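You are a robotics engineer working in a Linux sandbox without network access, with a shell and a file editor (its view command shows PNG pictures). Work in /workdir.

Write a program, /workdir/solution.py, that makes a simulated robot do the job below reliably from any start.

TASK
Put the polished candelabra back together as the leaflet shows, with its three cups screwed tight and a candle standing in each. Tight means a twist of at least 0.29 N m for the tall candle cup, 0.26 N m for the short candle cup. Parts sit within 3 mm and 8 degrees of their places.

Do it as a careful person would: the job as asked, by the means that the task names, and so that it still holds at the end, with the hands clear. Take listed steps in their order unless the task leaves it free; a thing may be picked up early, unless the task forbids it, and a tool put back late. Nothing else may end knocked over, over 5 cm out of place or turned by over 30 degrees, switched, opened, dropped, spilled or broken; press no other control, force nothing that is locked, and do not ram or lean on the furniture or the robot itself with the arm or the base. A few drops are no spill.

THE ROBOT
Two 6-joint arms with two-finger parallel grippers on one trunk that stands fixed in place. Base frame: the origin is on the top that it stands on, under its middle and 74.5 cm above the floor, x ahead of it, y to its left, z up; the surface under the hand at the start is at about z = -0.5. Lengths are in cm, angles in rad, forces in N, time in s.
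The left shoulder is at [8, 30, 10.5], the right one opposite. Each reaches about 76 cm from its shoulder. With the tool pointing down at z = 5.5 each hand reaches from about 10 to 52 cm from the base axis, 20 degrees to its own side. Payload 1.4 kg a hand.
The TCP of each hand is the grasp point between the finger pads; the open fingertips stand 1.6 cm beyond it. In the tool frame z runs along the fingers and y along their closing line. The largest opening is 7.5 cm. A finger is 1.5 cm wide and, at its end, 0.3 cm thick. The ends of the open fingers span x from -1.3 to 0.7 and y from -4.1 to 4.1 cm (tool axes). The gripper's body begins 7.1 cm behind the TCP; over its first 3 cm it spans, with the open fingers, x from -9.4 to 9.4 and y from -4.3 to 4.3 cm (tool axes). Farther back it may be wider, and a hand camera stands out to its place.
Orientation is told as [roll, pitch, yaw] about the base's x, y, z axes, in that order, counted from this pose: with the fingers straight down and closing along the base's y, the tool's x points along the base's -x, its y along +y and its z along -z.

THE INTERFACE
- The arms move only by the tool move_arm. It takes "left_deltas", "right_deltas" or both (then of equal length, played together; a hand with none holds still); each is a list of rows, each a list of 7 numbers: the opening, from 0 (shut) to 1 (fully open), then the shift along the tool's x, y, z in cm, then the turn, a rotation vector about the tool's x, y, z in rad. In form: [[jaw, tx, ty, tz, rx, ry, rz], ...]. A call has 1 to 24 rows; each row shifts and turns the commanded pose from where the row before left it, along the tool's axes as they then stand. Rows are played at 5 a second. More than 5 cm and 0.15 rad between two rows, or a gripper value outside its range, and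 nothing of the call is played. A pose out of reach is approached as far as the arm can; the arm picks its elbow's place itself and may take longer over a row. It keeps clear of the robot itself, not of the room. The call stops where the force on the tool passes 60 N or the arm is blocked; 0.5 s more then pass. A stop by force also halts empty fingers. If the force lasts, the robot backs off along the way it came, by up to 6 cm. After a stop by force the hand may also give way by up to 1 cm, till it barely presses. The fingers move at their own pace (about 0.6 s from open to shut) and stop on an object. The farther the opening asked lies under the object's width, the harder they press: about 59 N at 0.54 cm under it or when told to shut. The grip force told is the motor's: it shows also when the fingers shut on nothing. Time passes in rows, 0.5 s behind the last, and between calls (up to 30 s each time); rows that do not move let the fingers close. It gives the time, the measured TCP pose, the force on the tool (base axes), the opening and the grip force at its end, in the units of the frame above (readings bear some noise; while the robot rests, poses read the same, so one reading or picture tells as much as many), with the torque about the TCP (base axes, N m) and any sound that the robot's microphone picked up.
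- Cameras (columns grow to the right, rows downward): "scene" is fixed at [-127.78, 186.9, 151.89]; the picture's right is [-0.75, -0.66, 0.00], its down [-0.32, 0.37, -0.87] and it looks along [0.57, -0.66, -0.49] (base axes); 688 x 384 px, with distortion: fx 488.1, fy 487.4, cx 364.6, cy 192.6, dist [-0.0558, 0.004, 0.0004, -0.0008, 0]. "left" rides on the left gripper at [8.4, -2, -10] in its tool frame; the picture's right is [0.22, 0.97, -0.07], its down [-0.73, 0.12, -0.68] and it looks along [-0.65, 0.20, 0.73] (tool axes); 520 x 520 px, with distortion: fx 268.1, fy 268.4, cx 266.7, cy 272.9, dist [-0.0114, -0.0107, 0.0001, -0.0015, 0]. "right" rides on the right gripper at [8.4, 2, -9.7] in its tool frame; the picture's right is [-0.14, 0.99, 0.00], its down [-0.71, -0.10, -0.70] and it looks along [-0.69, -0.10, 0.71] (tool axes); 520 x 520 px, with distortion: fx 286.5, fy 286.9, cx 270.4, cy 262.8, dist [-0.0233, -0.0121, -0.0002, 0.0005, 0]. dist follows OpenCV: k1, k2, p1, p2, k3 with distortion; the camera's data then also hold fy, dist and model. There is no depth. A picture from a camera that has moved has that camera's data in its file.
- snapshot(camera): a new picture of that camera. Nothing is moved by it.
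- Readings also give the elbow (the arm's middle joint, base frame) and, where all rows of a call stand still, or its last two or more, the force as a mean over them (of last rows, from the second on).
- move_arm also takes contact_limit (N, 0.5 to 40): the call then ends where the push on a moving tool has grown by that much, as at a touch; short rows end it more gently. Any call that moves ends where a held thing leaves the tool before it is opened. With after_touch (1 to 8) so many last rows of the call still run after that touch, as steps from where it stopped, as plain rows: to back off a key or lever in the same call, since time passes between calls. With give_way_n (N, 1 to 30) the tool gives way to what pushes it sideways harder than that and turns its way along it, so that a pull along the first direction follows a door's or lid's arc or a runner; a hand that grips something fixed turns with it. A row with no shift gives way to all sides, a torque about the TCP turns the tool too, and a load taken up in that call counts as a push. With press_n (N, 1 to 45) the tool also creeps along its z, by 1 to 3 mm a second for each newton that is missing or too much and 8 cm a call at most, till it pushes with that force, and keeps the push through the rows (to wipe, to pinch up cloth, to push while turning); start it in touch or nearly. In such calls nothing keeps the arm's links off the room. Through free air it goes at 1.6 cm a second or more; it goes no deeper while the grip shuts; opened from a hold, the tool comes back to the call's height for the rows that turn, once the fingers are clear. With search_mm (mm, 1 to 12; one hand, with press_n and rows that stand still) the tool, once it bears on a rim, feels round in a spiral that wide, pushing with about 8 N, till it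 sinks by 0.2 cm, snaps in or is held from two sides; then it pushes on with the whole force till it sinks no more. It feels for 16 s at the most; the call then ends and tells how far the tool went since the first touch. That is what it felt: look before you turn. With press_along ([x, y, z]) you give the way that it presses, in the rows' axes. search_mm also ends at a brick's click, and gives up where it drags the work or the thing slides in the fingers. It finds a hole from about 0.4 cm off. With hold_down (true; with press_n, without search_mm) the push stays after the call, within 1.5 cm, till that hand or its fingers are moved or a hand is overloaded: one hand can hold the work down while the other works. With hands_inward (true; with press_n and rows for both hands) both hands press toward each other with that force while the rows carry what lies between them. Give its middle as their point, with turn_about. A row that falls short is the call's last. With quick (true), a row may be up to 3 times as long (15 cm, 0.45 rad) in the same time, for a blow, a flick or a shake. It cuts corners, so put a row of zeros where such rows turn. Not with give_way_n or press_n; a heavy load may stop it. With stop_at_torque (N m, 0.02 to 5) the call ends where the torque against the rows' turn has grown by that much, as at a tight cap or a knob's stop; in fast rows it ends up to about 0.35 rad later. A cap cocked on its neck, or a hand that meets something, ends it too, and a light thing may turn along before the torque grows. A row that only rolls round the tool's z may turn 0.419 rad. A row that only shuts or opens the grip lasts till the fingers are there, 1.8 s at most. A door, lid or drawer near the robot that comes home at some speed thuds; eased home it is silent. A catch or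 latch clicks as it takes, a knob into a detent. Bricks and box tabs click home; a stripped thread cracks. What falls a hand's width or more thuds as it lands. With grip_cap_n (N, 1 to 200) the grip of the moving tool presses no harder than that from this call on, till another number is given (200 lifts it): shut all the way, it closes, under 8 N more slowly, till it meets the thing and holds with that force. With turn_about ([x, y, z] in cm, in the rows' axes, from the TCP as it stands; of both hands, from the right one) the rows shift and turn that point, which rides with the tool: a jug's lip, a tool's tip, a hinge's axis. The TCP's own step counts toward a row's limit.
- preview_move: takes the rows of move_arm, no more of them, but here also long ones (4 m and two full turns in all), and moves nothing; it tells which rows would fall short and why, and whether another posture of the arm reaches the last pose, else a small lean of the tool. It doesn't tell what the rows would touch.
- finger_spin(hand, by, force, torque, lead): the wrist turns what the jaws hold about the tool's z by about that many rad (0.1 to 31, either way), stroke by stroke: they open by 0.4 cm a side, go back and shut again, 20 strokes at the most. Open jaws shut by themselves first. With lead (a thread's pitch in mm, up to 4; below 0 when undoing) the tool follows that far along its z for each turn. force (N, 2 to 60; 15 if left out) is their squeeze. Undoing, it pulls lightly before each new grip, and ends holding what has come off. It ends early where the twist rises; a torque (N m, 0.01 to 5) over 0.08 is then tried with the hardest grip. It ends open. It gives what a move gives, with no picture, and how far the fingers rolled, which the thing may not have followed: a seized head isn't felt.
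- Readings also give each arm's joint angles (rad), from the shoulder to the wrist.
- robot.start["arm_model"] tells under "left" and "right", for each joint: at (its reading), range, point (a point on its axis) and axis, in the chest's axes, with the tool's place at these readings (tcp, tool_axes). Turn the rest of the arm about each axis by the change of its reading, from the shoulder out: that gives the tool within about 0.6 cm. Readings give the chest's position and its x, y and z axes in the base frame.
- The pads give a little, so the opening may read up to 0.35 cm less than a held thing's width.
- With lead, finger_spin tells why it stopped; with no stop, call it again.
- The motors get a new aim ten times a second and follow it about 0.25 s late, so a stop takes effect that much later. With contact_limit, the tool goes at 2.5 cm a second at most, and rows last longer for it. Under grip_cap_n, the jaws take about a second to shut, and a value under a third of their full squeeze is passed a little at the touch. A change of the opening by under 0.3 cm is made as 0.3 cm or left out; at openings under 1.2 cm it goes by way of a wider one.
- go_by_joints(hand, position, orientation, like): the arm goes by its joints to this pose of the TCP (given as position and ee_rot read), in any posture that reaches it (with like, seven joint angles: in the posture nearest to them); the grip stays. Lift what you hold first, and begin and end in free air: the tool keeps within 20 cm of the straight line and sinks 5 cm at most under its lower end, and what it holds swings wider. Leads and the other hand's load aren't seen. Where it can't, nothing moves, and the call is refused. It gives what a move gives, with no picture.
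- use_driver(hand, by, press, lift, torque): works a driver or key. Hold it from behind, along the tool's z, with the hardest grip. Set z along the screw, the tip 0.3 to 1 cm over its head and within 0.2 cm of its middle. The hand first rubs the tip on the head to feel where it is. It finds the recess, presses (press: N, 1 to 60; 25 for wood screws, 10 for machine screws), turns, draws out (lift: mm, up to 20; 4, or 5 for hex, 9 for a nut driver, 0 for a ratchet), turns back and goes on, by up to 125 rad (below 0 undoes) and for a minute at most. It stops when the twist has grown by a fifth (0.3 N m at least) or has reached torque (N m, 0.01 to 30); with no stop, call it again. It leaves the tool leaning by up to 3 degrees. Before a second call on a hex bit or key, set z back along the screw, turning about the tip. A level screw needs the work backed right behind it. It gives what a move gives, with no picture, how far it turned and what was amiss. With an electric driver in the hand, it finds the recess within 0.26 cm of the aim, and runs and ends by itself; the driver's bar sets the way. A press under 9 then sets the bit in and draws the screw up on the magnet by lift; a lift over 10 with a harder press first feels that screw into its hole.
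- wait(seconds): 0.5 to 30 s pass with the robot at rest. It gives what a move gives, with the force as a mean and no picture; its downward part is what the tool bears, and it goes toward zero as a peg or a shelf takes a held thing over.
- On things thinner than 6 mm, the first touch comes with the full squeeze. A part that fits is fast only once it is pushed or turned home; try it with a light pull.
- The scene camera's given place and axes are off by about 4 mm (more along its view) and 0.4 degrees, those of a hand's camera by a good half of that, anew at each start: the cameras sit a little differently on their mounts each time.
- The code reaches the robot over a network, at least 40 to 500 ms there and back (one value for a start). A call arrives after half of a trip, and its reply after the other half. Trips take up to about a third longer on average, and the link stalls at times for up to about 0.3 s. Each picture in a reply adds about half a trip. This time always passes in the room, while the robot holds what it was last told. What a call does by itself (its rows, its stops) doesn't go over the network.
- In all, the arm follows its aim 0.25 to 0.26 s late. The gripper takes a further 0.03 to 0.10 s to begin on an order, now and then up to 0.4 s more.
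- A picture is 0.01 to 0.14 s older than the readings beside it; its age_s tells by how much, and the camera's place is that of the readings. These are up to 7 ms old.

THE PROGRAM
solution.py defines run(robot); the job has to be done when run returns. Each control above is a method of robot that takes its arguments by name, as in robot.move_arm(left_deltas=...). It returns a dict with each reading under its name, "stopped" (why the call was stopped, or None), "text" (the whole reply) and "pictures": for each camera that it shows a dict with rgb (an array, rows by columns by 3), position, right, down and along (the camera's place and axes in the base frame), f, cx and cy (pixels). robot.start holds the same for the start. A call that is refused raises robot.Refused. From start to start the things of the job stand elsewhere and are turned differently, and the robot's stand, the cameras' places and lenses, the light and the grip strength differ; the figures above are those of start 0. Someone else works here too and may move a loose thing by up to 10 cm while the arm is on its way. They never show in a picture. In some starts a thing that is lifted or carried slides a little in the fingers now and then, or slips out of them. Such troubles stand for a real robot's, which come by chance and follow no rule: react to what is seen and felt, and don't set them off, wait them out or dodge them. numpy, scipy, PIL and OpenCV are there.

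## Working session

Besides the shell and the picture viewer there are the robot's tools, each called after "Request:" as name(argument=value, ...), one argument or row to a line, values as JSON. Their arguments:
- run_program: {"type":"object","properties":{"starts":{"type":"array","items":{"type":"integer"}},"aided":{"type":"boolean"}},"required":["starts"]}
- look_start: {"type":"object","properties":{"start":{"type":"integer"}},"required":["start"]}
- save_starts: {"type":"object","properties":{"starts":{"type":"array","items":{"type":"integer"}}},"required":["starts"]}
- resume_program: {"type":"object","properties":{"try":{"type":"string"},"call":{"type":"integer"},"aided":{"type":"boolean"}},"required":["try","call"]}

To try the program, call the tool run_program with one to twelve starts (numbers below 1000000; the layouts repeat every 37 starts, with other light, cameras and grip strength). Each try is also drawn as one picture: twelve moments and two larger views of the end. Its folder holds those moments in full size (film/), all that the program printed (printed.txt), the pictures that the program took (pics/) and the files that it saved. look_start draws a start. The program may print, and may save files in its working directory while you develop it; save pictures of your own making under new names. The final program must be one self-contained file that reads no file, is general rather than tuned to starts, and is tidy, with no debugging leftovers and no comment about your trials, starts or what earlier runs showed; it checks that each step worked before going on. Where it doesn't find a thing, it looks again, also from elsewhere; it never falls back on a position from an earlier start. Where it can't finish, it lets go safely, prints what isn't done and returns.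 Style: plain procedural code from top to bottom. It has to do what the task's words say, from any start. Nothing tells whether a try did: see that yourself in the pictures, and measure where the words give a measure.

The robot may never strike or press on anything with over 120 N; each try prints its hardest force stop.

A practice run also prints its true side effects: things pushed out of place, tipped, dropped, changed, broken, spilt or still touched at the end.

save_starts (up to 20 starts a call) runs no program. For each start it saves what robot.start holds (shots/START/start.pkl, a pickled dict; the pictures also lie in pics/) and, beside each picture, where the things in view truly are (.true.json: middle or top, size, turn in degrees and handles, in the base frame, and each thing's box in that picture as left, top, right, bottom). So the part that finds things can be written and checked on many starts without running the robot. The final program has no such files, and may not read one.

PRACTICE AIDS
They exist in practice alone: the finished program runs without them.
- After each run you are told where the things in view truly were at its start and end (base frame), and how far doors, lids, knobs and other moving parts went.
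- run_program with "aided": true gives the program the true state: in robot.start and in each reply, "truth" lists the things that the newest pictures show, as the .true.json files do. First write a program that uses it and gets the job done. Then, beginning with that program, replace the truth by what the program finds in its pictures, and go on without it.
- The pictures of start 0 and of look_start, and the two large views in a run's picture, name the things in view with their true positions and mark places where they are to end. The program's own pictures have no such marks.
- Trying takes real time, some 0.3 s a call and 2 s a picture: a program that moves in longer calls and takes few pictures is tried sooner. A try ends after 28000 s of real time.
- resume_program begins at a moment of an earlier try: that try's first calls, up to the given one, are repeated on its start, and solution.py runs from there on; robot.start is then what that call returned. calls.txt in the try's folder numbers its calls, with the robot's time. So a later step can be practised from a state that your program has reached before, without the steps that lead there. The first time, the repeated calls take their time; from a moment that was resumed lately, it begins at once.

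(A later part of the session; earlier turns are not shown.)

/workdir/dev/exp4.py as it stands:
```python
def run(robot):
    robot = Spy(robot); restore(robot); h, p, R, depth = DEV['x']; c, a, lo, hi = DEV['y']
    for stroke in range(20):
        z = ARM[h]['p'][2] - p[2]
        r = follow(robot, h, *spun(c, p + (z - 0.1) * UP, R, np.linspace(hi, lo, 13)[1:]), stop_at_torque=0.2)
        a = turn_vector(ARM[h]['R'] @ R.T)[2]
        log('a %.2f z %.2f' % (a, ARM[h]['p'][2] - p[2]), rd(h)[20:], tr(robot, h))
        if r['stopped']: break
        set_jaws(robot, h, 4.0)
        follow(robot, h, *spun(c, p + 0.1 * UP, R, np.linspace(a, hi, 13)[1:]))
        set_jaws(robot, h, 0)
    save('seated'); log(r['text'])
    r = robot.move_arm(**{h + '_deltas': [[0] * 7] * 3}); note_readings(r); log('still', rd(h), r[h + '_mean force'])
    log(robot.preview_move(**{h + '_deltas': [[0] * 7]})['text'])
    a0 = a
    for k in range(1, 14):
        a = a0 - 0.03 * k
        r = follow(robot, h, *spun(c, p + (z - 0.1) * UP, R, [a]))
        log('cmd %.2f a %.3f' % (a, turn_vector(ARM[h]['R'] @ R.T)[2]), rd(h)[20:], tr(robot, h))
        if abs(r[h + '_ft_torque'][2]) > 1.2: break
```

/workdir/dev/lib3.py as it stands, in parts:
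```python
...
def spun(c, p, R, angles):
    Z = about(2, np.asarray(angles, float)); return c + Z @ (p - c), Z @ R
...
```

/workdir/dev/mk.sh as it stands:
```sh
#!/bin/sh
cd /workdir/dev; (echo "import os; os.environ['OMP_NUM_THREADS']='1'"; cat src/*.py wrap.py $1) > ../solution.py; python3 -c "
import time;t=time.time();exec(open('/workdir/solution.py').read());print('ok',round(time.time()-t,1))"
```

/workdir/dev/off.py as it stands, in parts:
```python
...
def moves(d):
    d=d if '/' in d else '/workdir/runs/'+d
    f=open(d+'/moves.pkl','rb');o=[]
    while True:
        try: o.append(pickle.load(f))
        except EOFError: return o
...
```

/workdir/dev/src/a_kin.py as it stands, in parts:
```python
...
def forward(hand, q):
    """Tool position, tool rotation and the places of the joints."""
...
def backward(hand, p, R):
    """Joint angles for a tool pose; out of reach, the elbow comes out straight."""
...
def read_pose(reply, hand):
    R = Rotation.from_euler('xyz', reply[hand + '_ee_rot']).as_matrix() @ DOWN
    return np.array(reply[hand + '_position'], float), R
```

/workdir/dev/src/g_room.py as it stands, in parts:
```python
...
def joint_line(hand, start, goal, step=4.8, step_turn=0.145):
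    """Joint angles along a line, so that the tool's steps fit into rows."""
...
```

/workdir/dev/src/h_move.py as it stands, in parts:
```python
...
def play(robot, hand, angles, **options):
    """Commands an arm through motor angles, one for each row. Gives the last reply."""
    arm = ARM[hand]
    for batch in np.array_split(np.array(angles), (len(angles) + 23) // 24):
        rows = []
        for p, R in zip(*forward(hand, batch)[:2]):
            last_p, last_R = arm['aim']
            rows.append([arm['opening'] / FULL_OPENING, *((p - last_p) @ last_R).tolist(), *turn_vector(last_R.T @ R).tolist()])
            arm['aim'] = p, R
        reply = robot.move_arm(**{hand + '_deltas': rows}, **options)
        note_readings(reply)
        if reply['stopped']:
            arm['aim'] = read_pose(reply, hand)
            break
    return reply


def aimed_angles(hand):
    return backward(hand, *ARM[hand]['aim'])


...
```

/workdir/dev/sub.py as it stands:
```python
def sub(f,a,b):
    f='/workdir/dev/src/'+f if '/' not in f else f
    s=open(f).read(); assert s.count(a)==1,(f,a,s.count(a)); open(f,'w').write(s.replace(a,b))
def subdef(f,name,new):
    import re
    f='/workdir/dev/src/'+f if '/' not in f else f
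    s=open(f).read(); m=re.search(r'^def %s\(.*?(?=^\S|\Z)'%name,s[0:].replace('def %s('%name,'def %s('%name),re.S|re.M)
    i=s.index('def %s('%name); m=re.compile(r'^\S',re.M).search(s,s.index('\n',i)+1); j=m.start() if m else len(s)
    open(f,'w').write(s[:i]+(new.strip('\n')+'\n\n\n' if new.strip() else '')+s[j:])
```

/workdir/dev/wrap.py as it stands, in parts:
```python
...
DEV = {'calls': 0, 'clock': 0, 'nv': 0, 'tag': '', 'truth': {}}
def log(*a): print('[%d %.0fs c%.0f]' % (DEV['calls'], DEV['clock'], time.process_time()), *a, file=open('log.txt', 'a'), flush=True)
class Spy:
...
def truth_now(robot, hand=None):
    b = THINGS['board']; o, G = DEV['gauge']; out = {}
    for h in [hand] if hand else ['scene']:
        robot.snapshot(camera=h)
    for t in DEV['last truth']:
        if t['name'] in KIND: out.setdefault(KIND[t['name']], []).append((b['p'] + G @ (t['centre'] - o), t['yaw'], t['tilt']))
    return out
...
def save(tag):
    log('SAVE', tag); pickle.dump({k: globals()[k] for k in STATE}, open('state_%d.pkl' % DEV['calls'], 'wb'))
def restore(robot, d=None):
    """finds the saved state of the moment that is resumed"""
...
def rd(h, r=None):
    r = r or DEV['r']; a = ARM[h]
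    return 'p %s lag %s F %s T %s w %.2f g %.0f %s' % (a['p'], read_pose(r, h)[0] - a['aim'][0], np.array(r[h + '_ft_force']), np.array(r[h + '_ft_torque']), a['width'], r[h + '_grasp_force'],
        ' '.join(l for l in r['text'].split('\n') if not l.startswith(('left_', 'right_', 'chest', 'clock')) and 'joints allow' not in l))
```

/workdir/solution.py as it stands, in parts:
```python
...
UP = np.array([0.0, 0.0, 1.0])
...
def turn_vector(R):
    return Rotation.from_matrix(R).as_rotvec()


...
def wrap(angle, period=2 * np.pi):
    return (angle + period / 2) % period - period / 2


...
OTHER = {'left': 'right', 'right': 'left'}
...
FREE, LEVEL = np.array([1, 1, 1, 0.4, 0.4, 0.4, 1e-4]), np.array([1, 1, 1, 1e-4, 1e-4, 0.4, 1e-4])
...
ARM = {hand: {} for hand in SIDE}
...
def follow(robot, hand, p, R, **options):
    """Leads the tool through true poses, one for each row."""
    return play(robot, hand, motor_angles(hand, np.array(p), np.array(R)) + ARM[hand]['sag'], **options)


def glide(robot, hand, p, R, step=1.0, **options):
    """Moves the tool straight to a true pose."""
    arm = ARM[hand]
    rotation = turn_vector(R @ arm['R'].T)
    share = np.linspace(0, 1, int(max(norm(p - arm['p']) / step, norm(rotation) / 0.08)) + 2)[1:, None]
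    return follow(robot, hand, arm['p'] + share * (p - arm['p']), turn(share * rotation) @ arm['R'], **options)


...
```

Request:
resume_program(
  try="010_start8",
  call=270,
  aided=true,
)

```text
start 8: the program crashed; ended at 424 s after 29 calls; force stops 0; side effects: cand cup0 is still touched; picture: runs/012_start8/film.png
truly, at the start (base frame, cm): turned stem middle [20.9, 4.7, 3.1], turned 75.0 degrees; scrolled arm middle [42.3, 19.6, 1.4], turned 90.0 degrees; short striped candle middle [47.5, -22.3, 6.0], turned 15.0 degrees; drip pan middle [35.4, 18.1, 0.8], turned -153.0 degrees; short striped candle middle [48.0, -27.6, 6.0], turned -59.0 degrees; drip pan middle [47.7, 1.0, 0.8], turned 72.0 degrees; short striped candle middle [48.4, -32.9, 6.0], turned -39.0 degrees; tall candle cup middle [12.3, -1.4, 2.0], turned 31.0 degrees; short candle cup middle [16.3, 19.7, 1.0], turned 139.0 degrees; short candle cup middle [28.0, -10.6, 1.6], turned -57.0 degrees; green project board middle [36.3, -3.9, 1.0], turned -85.0 degrees; candelabra foot middle [36.3, -3.9, 5.9], turned -85.0 degrees; tumbler middle [25.5, 60.6, 21.4], turned 167.0 degrees; yellow t-shirt middle [31.4, -62.6, 1.6], its own corners (two of the hem, then the upper outer ends) [[26.6, -65.3, -0.3], [31.7, -62.0, -0.5], [35.2, -68.5, -0.5], [26.1, -51.5, -0.5]], the middle of its top edge [35.6, -58.7, -0.4], 22% lying open; candelabra leaflet middle [64.7, -0.8, 12.6], turned -83.0 degrees; citrus press middle [42.4, 73.2, 30.4], turned -136.0 degrees
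truly, at the end (base frame, cm): turned stem middle [36.5, -4.0, 6.2], turned 5.0 degrees; scrolled arm middle [36.4, -4.0, 10.2], turned 96.0 degrees; short striped candle middle [47.5, -22.3, 6.0], turned 15.0 degrees; drip pan middle [35.4, 18.0, 0.8], turned -153.0 degrees; short striped candle middle [48.0, -27.6, 6.0], turned -59.0 degrees; drip pan middle [47.7, 0.9, 0.8], turned 72.0 degrees; tall candle cup middle [36.4, -4.0, 12.9], turned 73.0 degrees; short candle cup middle [28.0, -10.6, 1.6], turned -57.0 degrees; candelabra foot middle [36.4, -4.0, 5.9], turned -85.0 degrees; green project board middle [36.4, -4.0, 1.0], turned -85.0 degrees; candelabra leaflet middle [64.7, -0.8, 12.6], turned -83.0 degrees
Traceback (most recent call last):
  File "solution.py", line 1094, in run
    follow(robot, h, *spun(c, p + 0.1 * UP, R, np.linspace(a, hi, 13)[1:]))
    ~~~~~~^^^^^^^^^^^^^^^^^^^^^^^^^^^^^^^^^^^^^^^^^^^^^^^^^^^^^^^^^^^^^^^^^
  File "solution.py", line 806, in follow
    return play(robot, hand, motor_angles(hand, np.array(p), np.array(R)) + ARM[hand]['sag'], **options)
  File "solution.py", line 773, in play
    reply = robot.move_arm(**{hand + '_deltas': rows}, **options)
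  File "solution.py", line 954, in call
    r = getattr(s.r, name)(**kw); DEV['calls'] += 1; DEV['clock'] = r.get('clock', DEV['clock'])
Refused: row 1 steps farther than a row can; nothing moved
```

```bash
cd /workdir; sed 's/np.float64//g; s/ c[0-9]*\]/]/; s/ \] lag \[[^]]*\]//; s/arm \[[^]]*\]//' runs/012_start8/log.txt | grep -v "^left_\|^right_\|^chest" | cut -c1-330
```

```text
[270 375s] restored /workdir/runs/010_start8/state_270.pkl 375.0
[272 378s] a -0.51 z -0.08 F [-3.5  3.5  1.3] T [-0.35 -0.41  0.02] w 2.91 g 54  tall cup [35.99 -4.13 13.1 ] 149.0 0  96.0 0 foot [35.99 -4.13  6.  ] -85.0 0
[277 387s] a -0.50 z -0.19 F [-1.8  3.6  3.3] T [-0.05 -0.23  0.04] w 2.79 g 54  tall cup [35.99 -4.13 13.1 ] 66.0 0  96.0 0 foot [35.99 -4.13  6.  ] -85.0 0
[282 396s] a -0.49 z -0.19 F [0.6 1.6 6.5] T [ 0.09 -0.21  0.01] w 2.91 g 54  tall cup [35.99 -4.13 13.  ] -22.0 0  96.0 0 foot [35.99 -4.13  6.  ] -85.0 0
[287 405s] a -0.49 z -0.25 F [-2.5  4.   2.2] T [-0.36 -0.28  0.01] w 2.82 g 54  tall cup [35.99 -4.13 13.  ] -110.0 0  96.0 0 foot [35.99 -4.13  6.  ] -85.0 0
[292 414s] a -0.49 z -0.26 F [-2.3  3.3  3.1] T [-0.18 -0.06  0.05] w 2.91 g 54  tall cup [35.99 -4.13 13.  ] 162.0 0  96.0 0 foot [35.99 -4.13  6.  ] -85.0 0
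[297 422s] a -0.48 z -0.27 F [-1.3  2.   4.9] T [0.08 0.02 0.01] w 2.85 g 54  tall cup [35.99 -4.13 13.  ] 73.0 0  96.0 0 foot [35.99 -4.13  6.  ] -85.0 0
```

```bash
cd /workdir/dev; python3 - <<'E'
exec(open('/workdir/dev/sub.py').read())
sub('h_move.py',"    for batch in np.array_split(np.array(angles), (len(angles) + 23) // 24):","    angles = np.vstack([joint_line(hand, a, b) for a, b in zip([aimed_angles(hand), *angles], angles)])\n    for batch in np.array_split(angles, (len(angles) + 23) // 24):")
E
./mk.sh "lib3.py exp4.py"
```

```text
ok 0.5
```

Request:
resume_program(
  try="010_start8",
  call=270,
  aided=true,
)

```text
start 8: the program ran to its end; ended at 454 s after 65 calls; force stops 0; side effects: cand cup0 is still touched; picture: runs/013_start8/film.png
truly, at the start (base frame, cm): turned stem middle [20.9, 4.7, 3.1], turned 75.0 degrees; scrolled arm middle [42.3, 19.6, 1.4], turned 90.0 degrees; short striped candle middle [47.5, -22.3, 6.0], turned 15.0 degrees; drip pan middle [35.4, 18.1, 0.8], turned -153.0 degrees; short striped candle middle [48.0, -27.6, 6.0], turned -59.0 degrees; drip pan middle [47.7, 1.0, 0.8], turned 72.0 degrees; short striped candle middle [48.4, -32.9, 6.0], turned -39.0 degrees; tall candle cup middle [12.3, -1.4, 2.0], turned 31.0 degrees; short candle cup middle [16.3, 19.7, 1.0], turned 139.0 degrees; short candle cup middle [28.0, -10.6, 1.6], turned -57.0 degrees; green project board middle [36.3, -3.9, 1.0], turned -85.0 degrees; candelabra foot middle [36.3, -3.9, 5.9], turned -85.0 degrees; tumbler middle [25.5, 60.6, 21.4], turned 167.0 degrees; yellow t-shirt middle [31.4, -62.6, 1.6], its own corners (two of the hem, then the upper outer ends) [[26.6, -65.3, -0.3], [31.7, -62.0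, -0.5], [35.2, -68.5, -0.5], [26.1, -51.5, -0.5]], the middle of its top edge [35.6, -58.7, -0.4], 22% lying open; candelabra leaflet middle [64.7, -0.8, 12.6], turned -83.0 degrees; citrus press middle [42.4, 73.2, 30.4], turned -136.0 degrees
truly, at the end (base frame, cm): turned stem middle [36.7, -3.6, 6.2], turned -10.0 degrees; scrolled arm middle [36.6, -3.6, 10.2], turned 81.0 degrees; short striped candle middle [47.5, -22.4, 6.0], turned 15.0 degrees; drip pan middle [35.4, 18.0, 0.8], turned -153.0 degrees; short striped candle middle [48.0, -27.6, 6.0], turned -59.0 degrees; drip pan middle [47.7, 0.9, 0.8], turned 72.0 degrees; short striped candle middle [48.4, -32.9, 6.0], turned -39.0 degrees; tall candle cup middle [36.6, -3.6, 12.8], turned -51.0 degrees; short candle cup middle [28.0, -10.6, 1.6], turned -57.0 degrees; candelabra foot middle [36.6, -3.6, 5.9], turned -100.0 degrees; green project board middle [36.4, -4.0, 1.0], turned -85.0 degrees; candelabra leaflet middle [64.7, -0.8, 12.6], turned -83.0 degrees
```

```bash
cd /workdir; sed 's/np.float64//g; s/ c[0-9]*\]/]/; s/ \] lag \[[^]]*\]//; s/arm \[[^]]*\]//' runs/013_start8/log.txt | grep -v "^left_\|^right_\|^chest" | cut -c1-330 | tail -n +7
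```

```text
[297 423s] a -0.49 z -0.24 F [-1.1  3.6  3.1] T [-0.02 -0.11  0.  ] w 2.88 g 54  tall cup [35.99 -4.13 13.  ] 74.0 0  96.0 0 foot [35.99 -4.13  6.  ] -85.0 0
[302 432s] a -0.49 z -0.26 F [-1.1  3.9  3.1] T [-0.12 -0.2   0.09] w 2.88 g 54  tall cup [35.99 -4.13 12.9 ] -13.0 0  96.0 0 foot [35.99 -4.13  6.  ] -85.0 0
[306 440s] STOP move_arm stopped in row 4 (left hand): the torque grew by the amount asked; the commanded pose is now the measured one
[307 440s] a 0.80 z -0.18 F [1.9 1.4 0.1] T [-0.1   0.19 -0.23] w 2.85 g 53 stopped in row 4 (left hand): the torque grew by the amount asked; the commanded pose is now the measured one tall cup [35.99 -4.03 12.9 ] -33.0 0  95.0 0 foot [35.99 -4.03  6.  ] -86.0 0
[307 440s] SAVE seated
[307 440s] clock: 439.5
left joints allow a turn about the tool's z of: [2.269, -1.92]
stopped in row 4 (left hand): the torque grew by the amount asked; the commanded pose is now the measured one
[308 441s] still p [35.9  -3.93 14.92] lag [-0.01 -0.01  0.  ] F [-0.6  0.8 -0.4] T [ 0.05 -0.07 -0.04] w 2.85 g 54  [0.46, 1.19, -0.05]
[309 441s] every row is in reach
[311 442s] cmd 0.77 a 0.795 F [-1.7 -0.6 -0.2] T [ 0.28 -0.44  0.21] w 2.85 g 54  tall cup [35.99 -4.03 12.9 ] -33.0 0  95.0 0 foot [35.99 -4.03  6.  ] -86.0 0
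[313 443s] cmd 0.74 a 0.782 F [-2.7  0.2  3.3] T [ 0.26 -0.42  0.32] w 2.85 g 54  tall cup [35.99 -4.03 12.9 ] -34.0 0  95.0 0 foot [35.99 -4.03  6.  ] -86.0 0
[315 444s] cmd 0.71 a 0.763 F [-1.6  0.1  4.7] T [ 0.17 -0.25  0.42] w 2.85 g 53  tall cup [35.99 -3.93 12.9 ] -35.0 0  94.0 0 foot [35.99 -3.93  6.  ] -87.0 0
[317 445s] cmd 0.68 a 0.740 F [-0.9  0.9  3.1] T [ 0.15 -0.24  0.43] w 2.85 g 54  tall cup [36.09 -3.93 12.9 ] -36.0 0  93.0 0 foot [36.09 -3.93  6.  ] -88.0 0
[319 446s] cmd 0.65 a 0.706 F [-1.7  0.8 -0.2] T [ 0.13 -0.22  0.39] w 2.85 g 54  tall cup [36.09 -3.83 12.9 ] -38.0 0  92.0 0 foot [36.09 -3.83  6.  ] -89.0 0
[321 447s] cmd 0.62 a 0.671 F [-1.6  0.9  0.9] T [ 0.13 -0.25  0.37] w 2.85 g 54  tall cup [36.09 -3.73 12.9 ] -40.0 0  90.0 0 foot [36.09 -3.73  6.  ] -90.0 0
[323 448s] cmd 0.59 a 0.651 F [-0.7  1.2  4.3] T [ 0.11 -0.15  0.42] w 2.85 g 54  tall cup [36.09 -3.73 12.9 ] -41.0 0  90.0 0 foot [36.09 -3.73  6.  ] -91.0 0
[325 449s] cmd 0.56 a 0.620 F [-0.7  0.2  2.6] T [ 0.11 -0.2   0.4 ] w 2.85 g 54  tall cup [36.19 -3.63 12.9 ] -43.0 0  88.0 0 foot [36.19 -3.63  6.  ] -92.0 0
[327 450s] cmd 0.53 a 0.596 F [-1.1  1.9  0.7] T [ 0.03 -0.03  0.45] w 2.85 g 54  tall cup [36.19 -3.63 12.9 ] -44.0 0  87.0 0 foot [36.19 -3.63  6.  ] -94.0 0
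[329 451s] cmd 0.50 a 0.566 F [-0.1  1.1  1.4] T [ 0.02 -0.02  0.42] w 2.85 g 54  tall cup [36.19 -3.63 12.9 ] -46.0 0  86.0 0 foot [36.19 -3.63  6.  ] -95.0 0
[331 452s] cmd 0.47 a 0.534 F [-1.8  1.9  1.8] T [ 0.09 -0.13  0.55] w 2.85 g 54  tall cup [36.19 -3.63 12.9 ] -47.0 0  84.0 0 foot [36.19 -3.63  6.  ] -97.0 0
[333 453s] cmd 0.44 a 0.507 F [-1.8  1.7  0.5] T [ 0.06 -0.09  0.52] w 2.85 g 54  tall cup [36.19 -3.63 12.9 ] -49.0 0  82.0 0 foot [36.19 -3.63  6.  ] -98.0 0
[335 454s] cmd 0.41 a 0.476 F [0.4 1.3 0.3] T [ 0.06 -0.04  0.52] w 2.85 g 54  tall cup [36.19 -3.73 12.9 ] -51.0 0  81.0 0 foot [36.19 -3.73  6.  ] -100.0 0
```

```bash
cd /workdir/dev
cat > exp4.py <<'E'
def run(robot):
    robot = Spy(robot); restore(robot); h, p, R, depth = DEV['x']; c, a, lo, hi = DEV['y']
    p, R = ARM[h]['p'], ARM[h]['R']
    glide(robot, h, p - 1.5 * UP, R, 0.2); log(rd(h))
    p = p - 1.5 * UP; a = 0
    for lim in 0.55, -0.9, 1.0, -1.4, 2.5, -2.5:
        for k in range(14):
            a -= 0.05 * np.sign(lim)
            r = follow(robot, h, *spun(c, p, R, [a])); t = truth_now(robot, OTHER[h]); rel = wrap(t['tall cup'][0][1] - t['foot'][0][1], 360)
            log('cmd %.2f a %.3f' % (a, turn_vector(ARM[h]['R'] @ R.T)[2]), rd(h).split('F')[1], rel, t['foot'][0][1])
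            if r[h + '_ft_torque'][2] / lim > 1 or (lim < 0 and rel > 60): break
E
./mk.sh "lib3.py exp4.py"
```

```text
ok 0.6
```

Request:
resume_program(
  try="013_start8",
  call=307,
  aided=true,
)

```text
start 8: the program ran to its end; ended at 518 s after 155 calls; force stops 0; side effects: cand cup0 is still touched; picture: runs/014_start8/film.png
truly, at the start (base frame, cm): turned stem middle [20.9, 4.7, 3.1], turned 75.0 degrees; scrolled arm middle [42.3, 19.6, 1.4], turned 90.0 degrees; short striped candle middle [47.5, -22.3, 6.0], turned 15.0 degrees; drip pan middle [35.4, 18.1, 0.8], turned -153.0 degrees; short striped candle middle [48.0, -27.6, 6.0], turned -59.0 degrees; drip pan middle [47.7, 1.0, 0.8], turned 72.0 degrees; short striped candle middle [48.4, -32.9, 6.0], turned -39.0 degrees; tall candle cup middle [12.3, -1.4, 2.0], turned 31.0 degrees; short candle cup middle [16.3, 19.7, 1.0], turned 139.0 degrees; short candle cup middle [28.0, -10.6, 1.6], turned -57.0 degrees; green project board middle [36.3, -3.9, 1.0], turned -85.0 degrees; candelabra foot middle [36.3, -3.9, 5.9], turned -85.0 degrees; tumbler middle [25.5, 60.6, 21.4], turned 167.0 degrees; yellow t-shirt middle [31.4, -62.6, 1.6], its own corners (two of the hem, then the upper outer ends) [[26.6, -65.3, -0.3], [31.7, -62.0, -0.5], [35.2, -68.5, -0.5], [26.1, -51.5, -0.5]], the middle of its top edge [35.6, -58.7, -0.4], 22% lying open; candelabra leaflet middle [64.7, -0.8, 12.6], turned -83.0 degrees; citrus press middle [42.4, 73.2, 30.4], turned -136.0 degrees
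truly, at the end (base frame, cm): turned stem middle [36.4, -4.7, 6.2], turned -35.0 degrees; scrolled arm middle [36.3, -4.7, 10.2], turned 56.0 degrees; short striped candle middle [47.6, -22.4, 6.0], turned 15.0 degrees; drip pan middle [35.5, 18.0, 0.8], turned -153.0 degrees; short striped candle middle [48.0, -27.7, 6.0], turned -59.0 degrees; drip pan middle [47.7, 0.9, 0.8], turned 72.0 degrees; short striped candle middle [48.4, -32.9, 6.0], turned -39.0 degrees; tall candle cup middle [36.3, -4.6, 12.8], turned -61.0 degrees; short candle cup middle [28.0, -10.7, 1.6], turned -57.0 degrees; candelabra foot middle [36.3, -4.6, 5.9], turned -125.0 degrees; green project board middle [36.4, -4.0, 1.0], turned -85.0 degrees; candelabra leaflet middle [64.7, -0.8, 12.6], turned -83.0 degrees
```

```bash
cd /workdir; sed 's/^[^]]*\]//' runs/014_start8/log.txt | cut -c1-200; cat runs/014_start8/printed.txt
```

```text
 restored /workdir/runs/013_start8/state_307.pkl 439.6
 p [35.97 -3.91 14.66] lag [0.06 0.04 1.23] F [-6.5  6.  16.9] T [-0.05  0.08  0.07] w 2.85 g 54 
 cmd -0.05 a 0.005  [-7.7  6.3 17.8] T [-0.04  0.04  0.29] w 2.85 g 54  53.0 -86.0
 cmd -0.10 a -0.032  [-6.1  6.2 17.3] T [-0.1   0.07  0.36] w 2.85 g 54  52.0 -87.0
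 cmd -0.15 a -0.077  [-5.4  6.7 15.3] T [-0.11  0.14  0.44] w 2.85 g 54  51.0 -89.0
 cmd -0.20 a -0.128  [-4.2  6.9 16. ] T [-0.16  0.23  0.36] w 2.85 g 54  51.0 -92.0
 cmd -0.25 a -0.169  [-2.6  5.5 13.8] T [-0.08  0.21  0.48] w 2.85 g 54  50.0 -93.0
 cmd -0.30 a -0.216  [-2.2  5.6 14.4] T [-0.11  0.37  0.35] w 2.85 g 54  49.0 -95.0
 cmd -0.35 a -0.274  [-2.6  5.5 10.7] T [-0.23  0.16  0.39] w 2.85 g 54  49.0 -98.0
 cmd -0.40 a -0.320  [-0.8  3.1  9. ] T [-0.27  0.26  0.43] w 2.85 g 54  48.0 -100.0
 cmd -0.45 a -0.366  [-1.2  4.   7.9] T [-0.13  0.26  0.38] w 2.85 g 54  47.0 -101.0
 cmd -0.50 a -0.422  [0.4 3.6 7.1] T [-0.09  0.45  0.38] w 2.85 g 54  47.0 -104.0
 cmd -0.55 a -0.476  [ 2.2 -0.5  7.6] T [-0.03  0.39  0.47] w 2.85 g 53  46.0 -107.0
 cmd -0.60 a -0.530  [ 2.6 -1.9  4.2] T [-0.01  0.5   0.45] w 2.85 g 54  46.0 -110.0
 cmd -0.65 a -0.591  [ 2.2 -1.8  4.9] T [0.02 0.45 0.35] w 2.85 g 54  47.0 -114.0
 cmd -0.70 a -0.641  [-1.4  0.9  5.4] T [-0.16 -0.01  0.57] w 2.85 g 54  47.0 -117.0
 cmd -0.65 a -0.634  [ 4.2 -0.1  8.1] T [0.   0.61 0.  ] w 2.85 g 54  47.0 -117.0
 cmd -0.60 a -0.608  [2.7 1.3 8.8] T [ 0.02  0.47 -0.24] w 2.85 g 54  47.0 -117.0
 cmd -0.55 a -0.567  [3.2 3.1 7.2] T [-0.08  0.42 -0.38] w 2.82 g 54  46.0 -115.0
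 cmd -0.50 a -0.516  [3.4 2.3 8.1] T [ 0.02  0.58 -0.5 ] w 2.82 g 54  47.0 -113.0
 cmd -0.45 a -0.474  [1.1 2.8 8.8] T [-0.19  0.22 -0.48] w 2.82 g 54  47.0 -112.0
 cmd -0.40 a -0.426  [1.5 2.1 9.3] T [-0.09  0.37 -0.52] w 2.82 g 54  48.0 -111.0
 cmd -0.35 a -0.386  [-1.4  3.6  7.7] T [-0.21 -0.09 -0.47] w 2.82 g 54  48.0 -109.0
 cmd -0.30 a -0.334  [-0.7  2.7  9.2] T [-0.11 -0.01 -0.41] w 2.82 g 54  51.0 -109.0
 cmd -0.25 a -0.287  [-0.8  0.9  8.6] T [ 0.14 -0.01 -0.39] w 2.82 g 54  54.0 -109.0
 cmd -0.20 a -0.228  [-0.4 -0.6  9.1] T [ 0.26  0.03 -0.36] w 2.82 g 54  57.0 -109.0
 cmd -0.15 a -0.176  [0.2 0.3 7.6] T [ 0.21 -0.11 -0.25] w 2.82 g 54  60.0 -109.0
 cmd -0.10 a -0.115  [-0.6  0.8  5.7] T [ 0.26 -0.11 -0.15] w 2.82 g 54  63.0 -109.0
 cmd -0.15 a -0.130  [-2.6  0.9  5.9] T [ 0.2  -0.35  0.11] w 2.82 g 54  63.0 -109.0
 cmd -0.20 a -0.169  [-2.2 -1.5  8.3] T [ 0.23 -0.25  0.23] w 2.79 g 54  60.0 -109.0
 cmd -0.25 a -0.215  [-2.1 -2.2  7.9] T [ 0.18 -0.26  0.25] w 2.82 g 54  58.0 -109.0
 cmd -0.30 a -0.261  [-2.9 -0.5  6.2] T [ 0.07 -0.18  0.33] w 2.79 g 54  55.0 -109.0
 cmd -0.35 a -0.301  [-2.6  0.   5.6] T [ 0.2  -0.16  0.41] w 2.79 g 53  53.0 -109.0
 cmd -0.40 a -0.342  [-3.6  1.4  6.9] T [-0.08 -0.3   0.58] w 2.79 g 54  51.0 -109.0
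 cmd -0.45 a -0.389  [-3.1  3.   7.8] T [-0.01 -0.1   0.51] w 2.82 g 54  50.0 -110.0
 cmd -0.50 a -0.431  [-2.6  1.6  5.9] T [0.   0.07 0.58] w 2.82 g 54  48.0 -110.0
 cmd -0.55 a -0.488  [-2.4  1.3  6.1] T [-0.1   0.05  0.53] w 2.82 g 54  47.0 -112.0
 cmd -0.60 a -0.533  [-1.5  0.9  6.2] T [-0.06  0.16  0.54] w 2.82 g 54  46.0 -114.0
 cmd -0.65 a -0.586  [-1.3  0.7  7. ] T [-0.1   0.19  0.49] w 2.82 g 54  47.0 -117.0
 cmd -0.70 a -0.637  [-2.8  2.1  7. ] T [-0.25 -0.1   0.58] w 2.82 g 54  47.0 -120.0
 cmd -0.75 a -0.688  [-0.1 -0.5  6.7] T [0.02 0.37 0.52] w 2.79 g 54  46.0 -122.0
 cmd -0.80 a -0.741  [-1.7  0.7  7. ] T [-0.05  0.17  0.58] w 2.82 g 54  46.0 -125.0
 cmd -0.75 a -0.732  [3.3 2.  7.3] T [-0.15  0.77 -0.23] w 2.79 g 54  46.0 -124.0
 cmd -0.70 a -0.705  [ 3.4  3.2 10.8] T [-0.05  0.67 -0.4 ] w 2.82 g 54  46.0 -123.0
 cmd -0.65 a -0.665  [ 2.5  3.3 10.9] T [-0.01  0.63 -0.46] w 2.82 g 54  46.0 -122.0
 cmd -0.60 a -0.623  [ 0.8  4.9 11.1] T [-0.3   0.24 -0.41] w 2.82 g 54  46.0 -120.0
 cmd -0.55 a -0.578  [ 2.4  4.  11.4] T [ 0.1   0.64 -0.69] w 2.82 g 54  47.0 -119.0
 cmd -0.50 a -0.531  [ 0.2  3.4 10.7] T [ 0.02  0.25 -0.46] w 2.82 g 54  47.0 -117.0
 cmd -0.45 a -0.488  [-1.2  4.1 11.1] T [-0.26 -0.13 -0.44] w 2.82 g 54  50.0 -117.0
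 cmd -0.40 a -0.442  [-2.2  4.4 10.3] T [-0.22 -0.17 -0.4 ] w 2.79 g 54  52.0 -116.0
 cmd -0.35 a -0.378  [-2.8  4.4 11.8] T [-0.06 -0.11 -0.37] w 2.79 g 54  55.0 -116.0
 cmd -0.30 a -0.332  [-3.3  3.5 10.5] T [-0.09 -0.27 -0.26] w 2.79 g 54  58.0 -116.0
 cmd -0.25 a -0.274  [-4.5  4.   8.7] T [-0.14 -0.24 -0.16] w 2.79 g 54  61.0 -116.0
 cmd -0.30 a -0.285  [-5.9  2.   8.3] T [ 0.06 -0.44  0.1 ] w 2.79 g 54  61.0 -116.0
 cmd -0.35 a -0.326  [-6.4  1.3  7.9] T [ 0.04 -0.42  0.27] w 2.79 g 54  58.0 -116.0
 cmd -0.40 a -0.367  [-5.2  1.9  8.7] T [ 0.08 -0.25  0.3 ] w 2.79 g 54  56.0 -116.0
 cmd -0.45 a -0.411  [-4.   2.   8.3] T [ 0.13 -0.2   0.34] w 2.79 g 54  54.0 -116.0
 cmd -0.50 a -0.455  [-4.2  2.2  8.9] T [ 0.06 -0.13  0.5 ] w 2.79 g 53  51.0 -116.0
 cmd -0.55 a -0.496  [-4.1  2.5  8.4] T [ 0.05 -0.11  0.49] w 2.79 g 54  50.0 -117.0
 cmd -0.60 a -0.540  [-3.6  1.5  7.2] T [ 0.01 -0.01  0.56] w 2.79 g 54  48.0 -117.0
 cmd -0.65 a -0.585  [-1.1  0.1  9.7] T [0.09 0.13 0.56] w 2.79 g 54  47.0 -118.0
 cmd -0.70 a -0.631  [-2.6  0.8  8.1] T [0.   0.21 0.56] w 2.79 g 54  47.0 -120.0
 cmd -0.75 a -0.685  [-1.8  1.6  8.4] T [0.06 0.23 0.59] w 2.79 g 54  46.0 -122.0
 cmd -0.80 a -0.735  [ 0.7 -0.2  9.9] T [0.15 0.43 0.58] w 2.79 g 54  46.0 -125.0
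 cmd -0.85 a -0.786  [ 0.6 -0.6 10.8] T [0.25 0.41 0.65] w 2.79 g 54  46.0 -127.0
 cmd -0.90 a -0.832  [-1.2  0.2  7.7] T [0.14 0.32 0.58] w 2.79 g 54  45.0 -129.0
 cmd -0.95 a -0.893  [-1.3  1.9  8.5] T [0.08 0.21 0.56] w 2.79 g 54  45.0 -132.0
 cmd -0.90 a -0.889  [0.7 1.8 8.8] T [ 0.    0.26 -0.05] w 2.79 g 54  45.0 -132.0
 cmd -0.85 a -0.861  [ 3.   2.3 10.8] T [ 0.11  0.53 -0.38] w 2.79 g 54  45.0 -132.0
 cmd -0.80 a -0.822  [0.  2.7 6.2] T [-0.15  0.36 -0.32] w 2.79 g 54  44.0 -130.0
 cmd -0.75 a -0.780  [0.1 4.2 9.9] T [-0.36 -0.05 -0.33] w 2.79 g 55  44.0 -128.0
 cmd -0.70 a -0.733  [-1.1  5.8  6.3] T [-0.4   0.1  -0.43] w 2.79 g 54  46.0 -127.0
 cmd -0.65 a -0.690  [ 0.1  3.4 10.9] T [-0.01  0.25 -0.5 ] w 2.79 g 54  47.0 -126.0
 cmd -0.60 a -0.646  [ 0.1  2.  10.3] T [ 0.22  0.3  -0.61] w 2.79 g 54  49.0 -126.0
 cmd -0.55 a -0.589  [-2.4  4.1  9.3] T [-0.12 -0.13 -0.38] w 2.79 g 54  52.0 -125.0
 cmd -0.50 a -0.536  [-3.3  4.7  9.1] T [-0.21 -0.2  -0.31] w 2.79 g 54  55.0 -125.0
 cmd -0.45 a -0.488  [-3.3  5.2 11.4] T [-0.25 -0.21 -0.35] w 2.79 g 54  58.0 -125.0
 cmd -0.40 a -0.433  [-3.8  4.5 10.5] T [-0.2  -0.22 -0.24] w 2.79 g 54  60.0 -125.0
 cmd -0.35 a -0.368  [-3.6  5.   9.2] T [-0.15 -0.07 -0.18] w 2.79 g 54  64.0 -125.0
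```

```bash
cd /workdir/dev; cat > /tmp/t.py <<'E'
exec(open('/workdir/dev/off.py').read())
M=moves('014_start8'); h='left'
X=[];Y=[]
for i,(n,name,kw,aim,r) in enumerate(M):
    c=backward(h,*aim[h]); q=backward(h,*read_pose(r,h))
    P,Rs,_=forward(h,q+np.vstack([np.zeros(6),1e-5*np.eye(6)])); J=np.c_[(P[1:]-P[0])/100,turn_vector(Rs[1:]@Rs[0].T)]/1e-5
    tau=J@np.r_[r[h+'_ft_force'],r[h+'_ft_torque']]; X.append(q-c);Y.append(tau)
    if i<16 and i%2==0: print(n,read_pose(r,h)[0],aim[h][0],(q-c)*1e3,tau)
X,Y=np.array(X),np.array(Y)
for j in range(6): k=np.polyfit(X[:,j],Y[:,j],1); print(j,k,(Y[:,j]-np.polyval(k,X[:,j])).std())
E
python3 /tmp/t.py
```

```text
308 [36.76 -3.93 14.67] [36.7  -3.97 13.44] [  0.39 -19.08 -13.95  10.75  -5.31  -8.37] [-0.29 -7.75 -4.39 -0.14 -0.15 -0.06]
311 [36.98 -3.85 14.64] [36.73 -3.99 13.42] [ -2.69 -21.92  -5.96  -0.47 -40.2  -59.54] [ 0.22 -7.98 -4.65 -0.32 -0.33 -0.3 ]
315 [37.22 -3.97 14.64] [36.75 -4.01 13.4 ] [ -0.1  -16.53 -12.2   -4.16 -39.31 -61.58] [ 1.09 -7.36 -4.28 -0.28 -0.38 -0.36]
319 [37.44 -4.06 14.64] [36.77 -4.04 13.39] [  1.35 -19.88  -2.89 -24.12 -43.87 -72.79] [ 1.36 -6.45 -4.08 -0.48 -0.31 -0.4 ]
323 [37.78 -4.41 14.64] [36.79 -4.06 13.37] [  2.4  -14.13  -4.12 -44.56 -39.8  -70.29] [ 1.14 -4.16 -2.83 -0.58 -0.18 -0.51]
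327 [37.97 -4.74 14.64] [36.8  -4.09 13.36] [  3.4  -15.37   5.37 -72.42 -30.95 -74.24] [ 1.67 -3.05 -1.96 -0.18 -0.3  -0.48]
331 [37.92 -5.09 14.66] [36.8  -4.11 13.34] [ -0.34 -11.14  -0.28 -76.67 -23.26 -75.53] [ 0.76 -1.42 -1.9  -0.83 -0.06 -0.56]
335 [37.79 -5.23 14.61] [36.81 -4.13 13.32] [  0.1   -9.94  -1.4  -76.45  -8.28 -73.48] [ 0.36 -2.63 -1.77 -0.41 -0.02 -0.48]
0 [182.95   0.23] 0.5019510932343664
1 [160.96  -1.84] 1.2010413594966518
2 [60.08 -2.7 ] 0.6630235153498495
3 [ 5.26 -0.24] 0.28950064002727666
4 [7.13 0.06] 0.10564012580983025
5 [8.3  0.13] 0.05196376868080898
```

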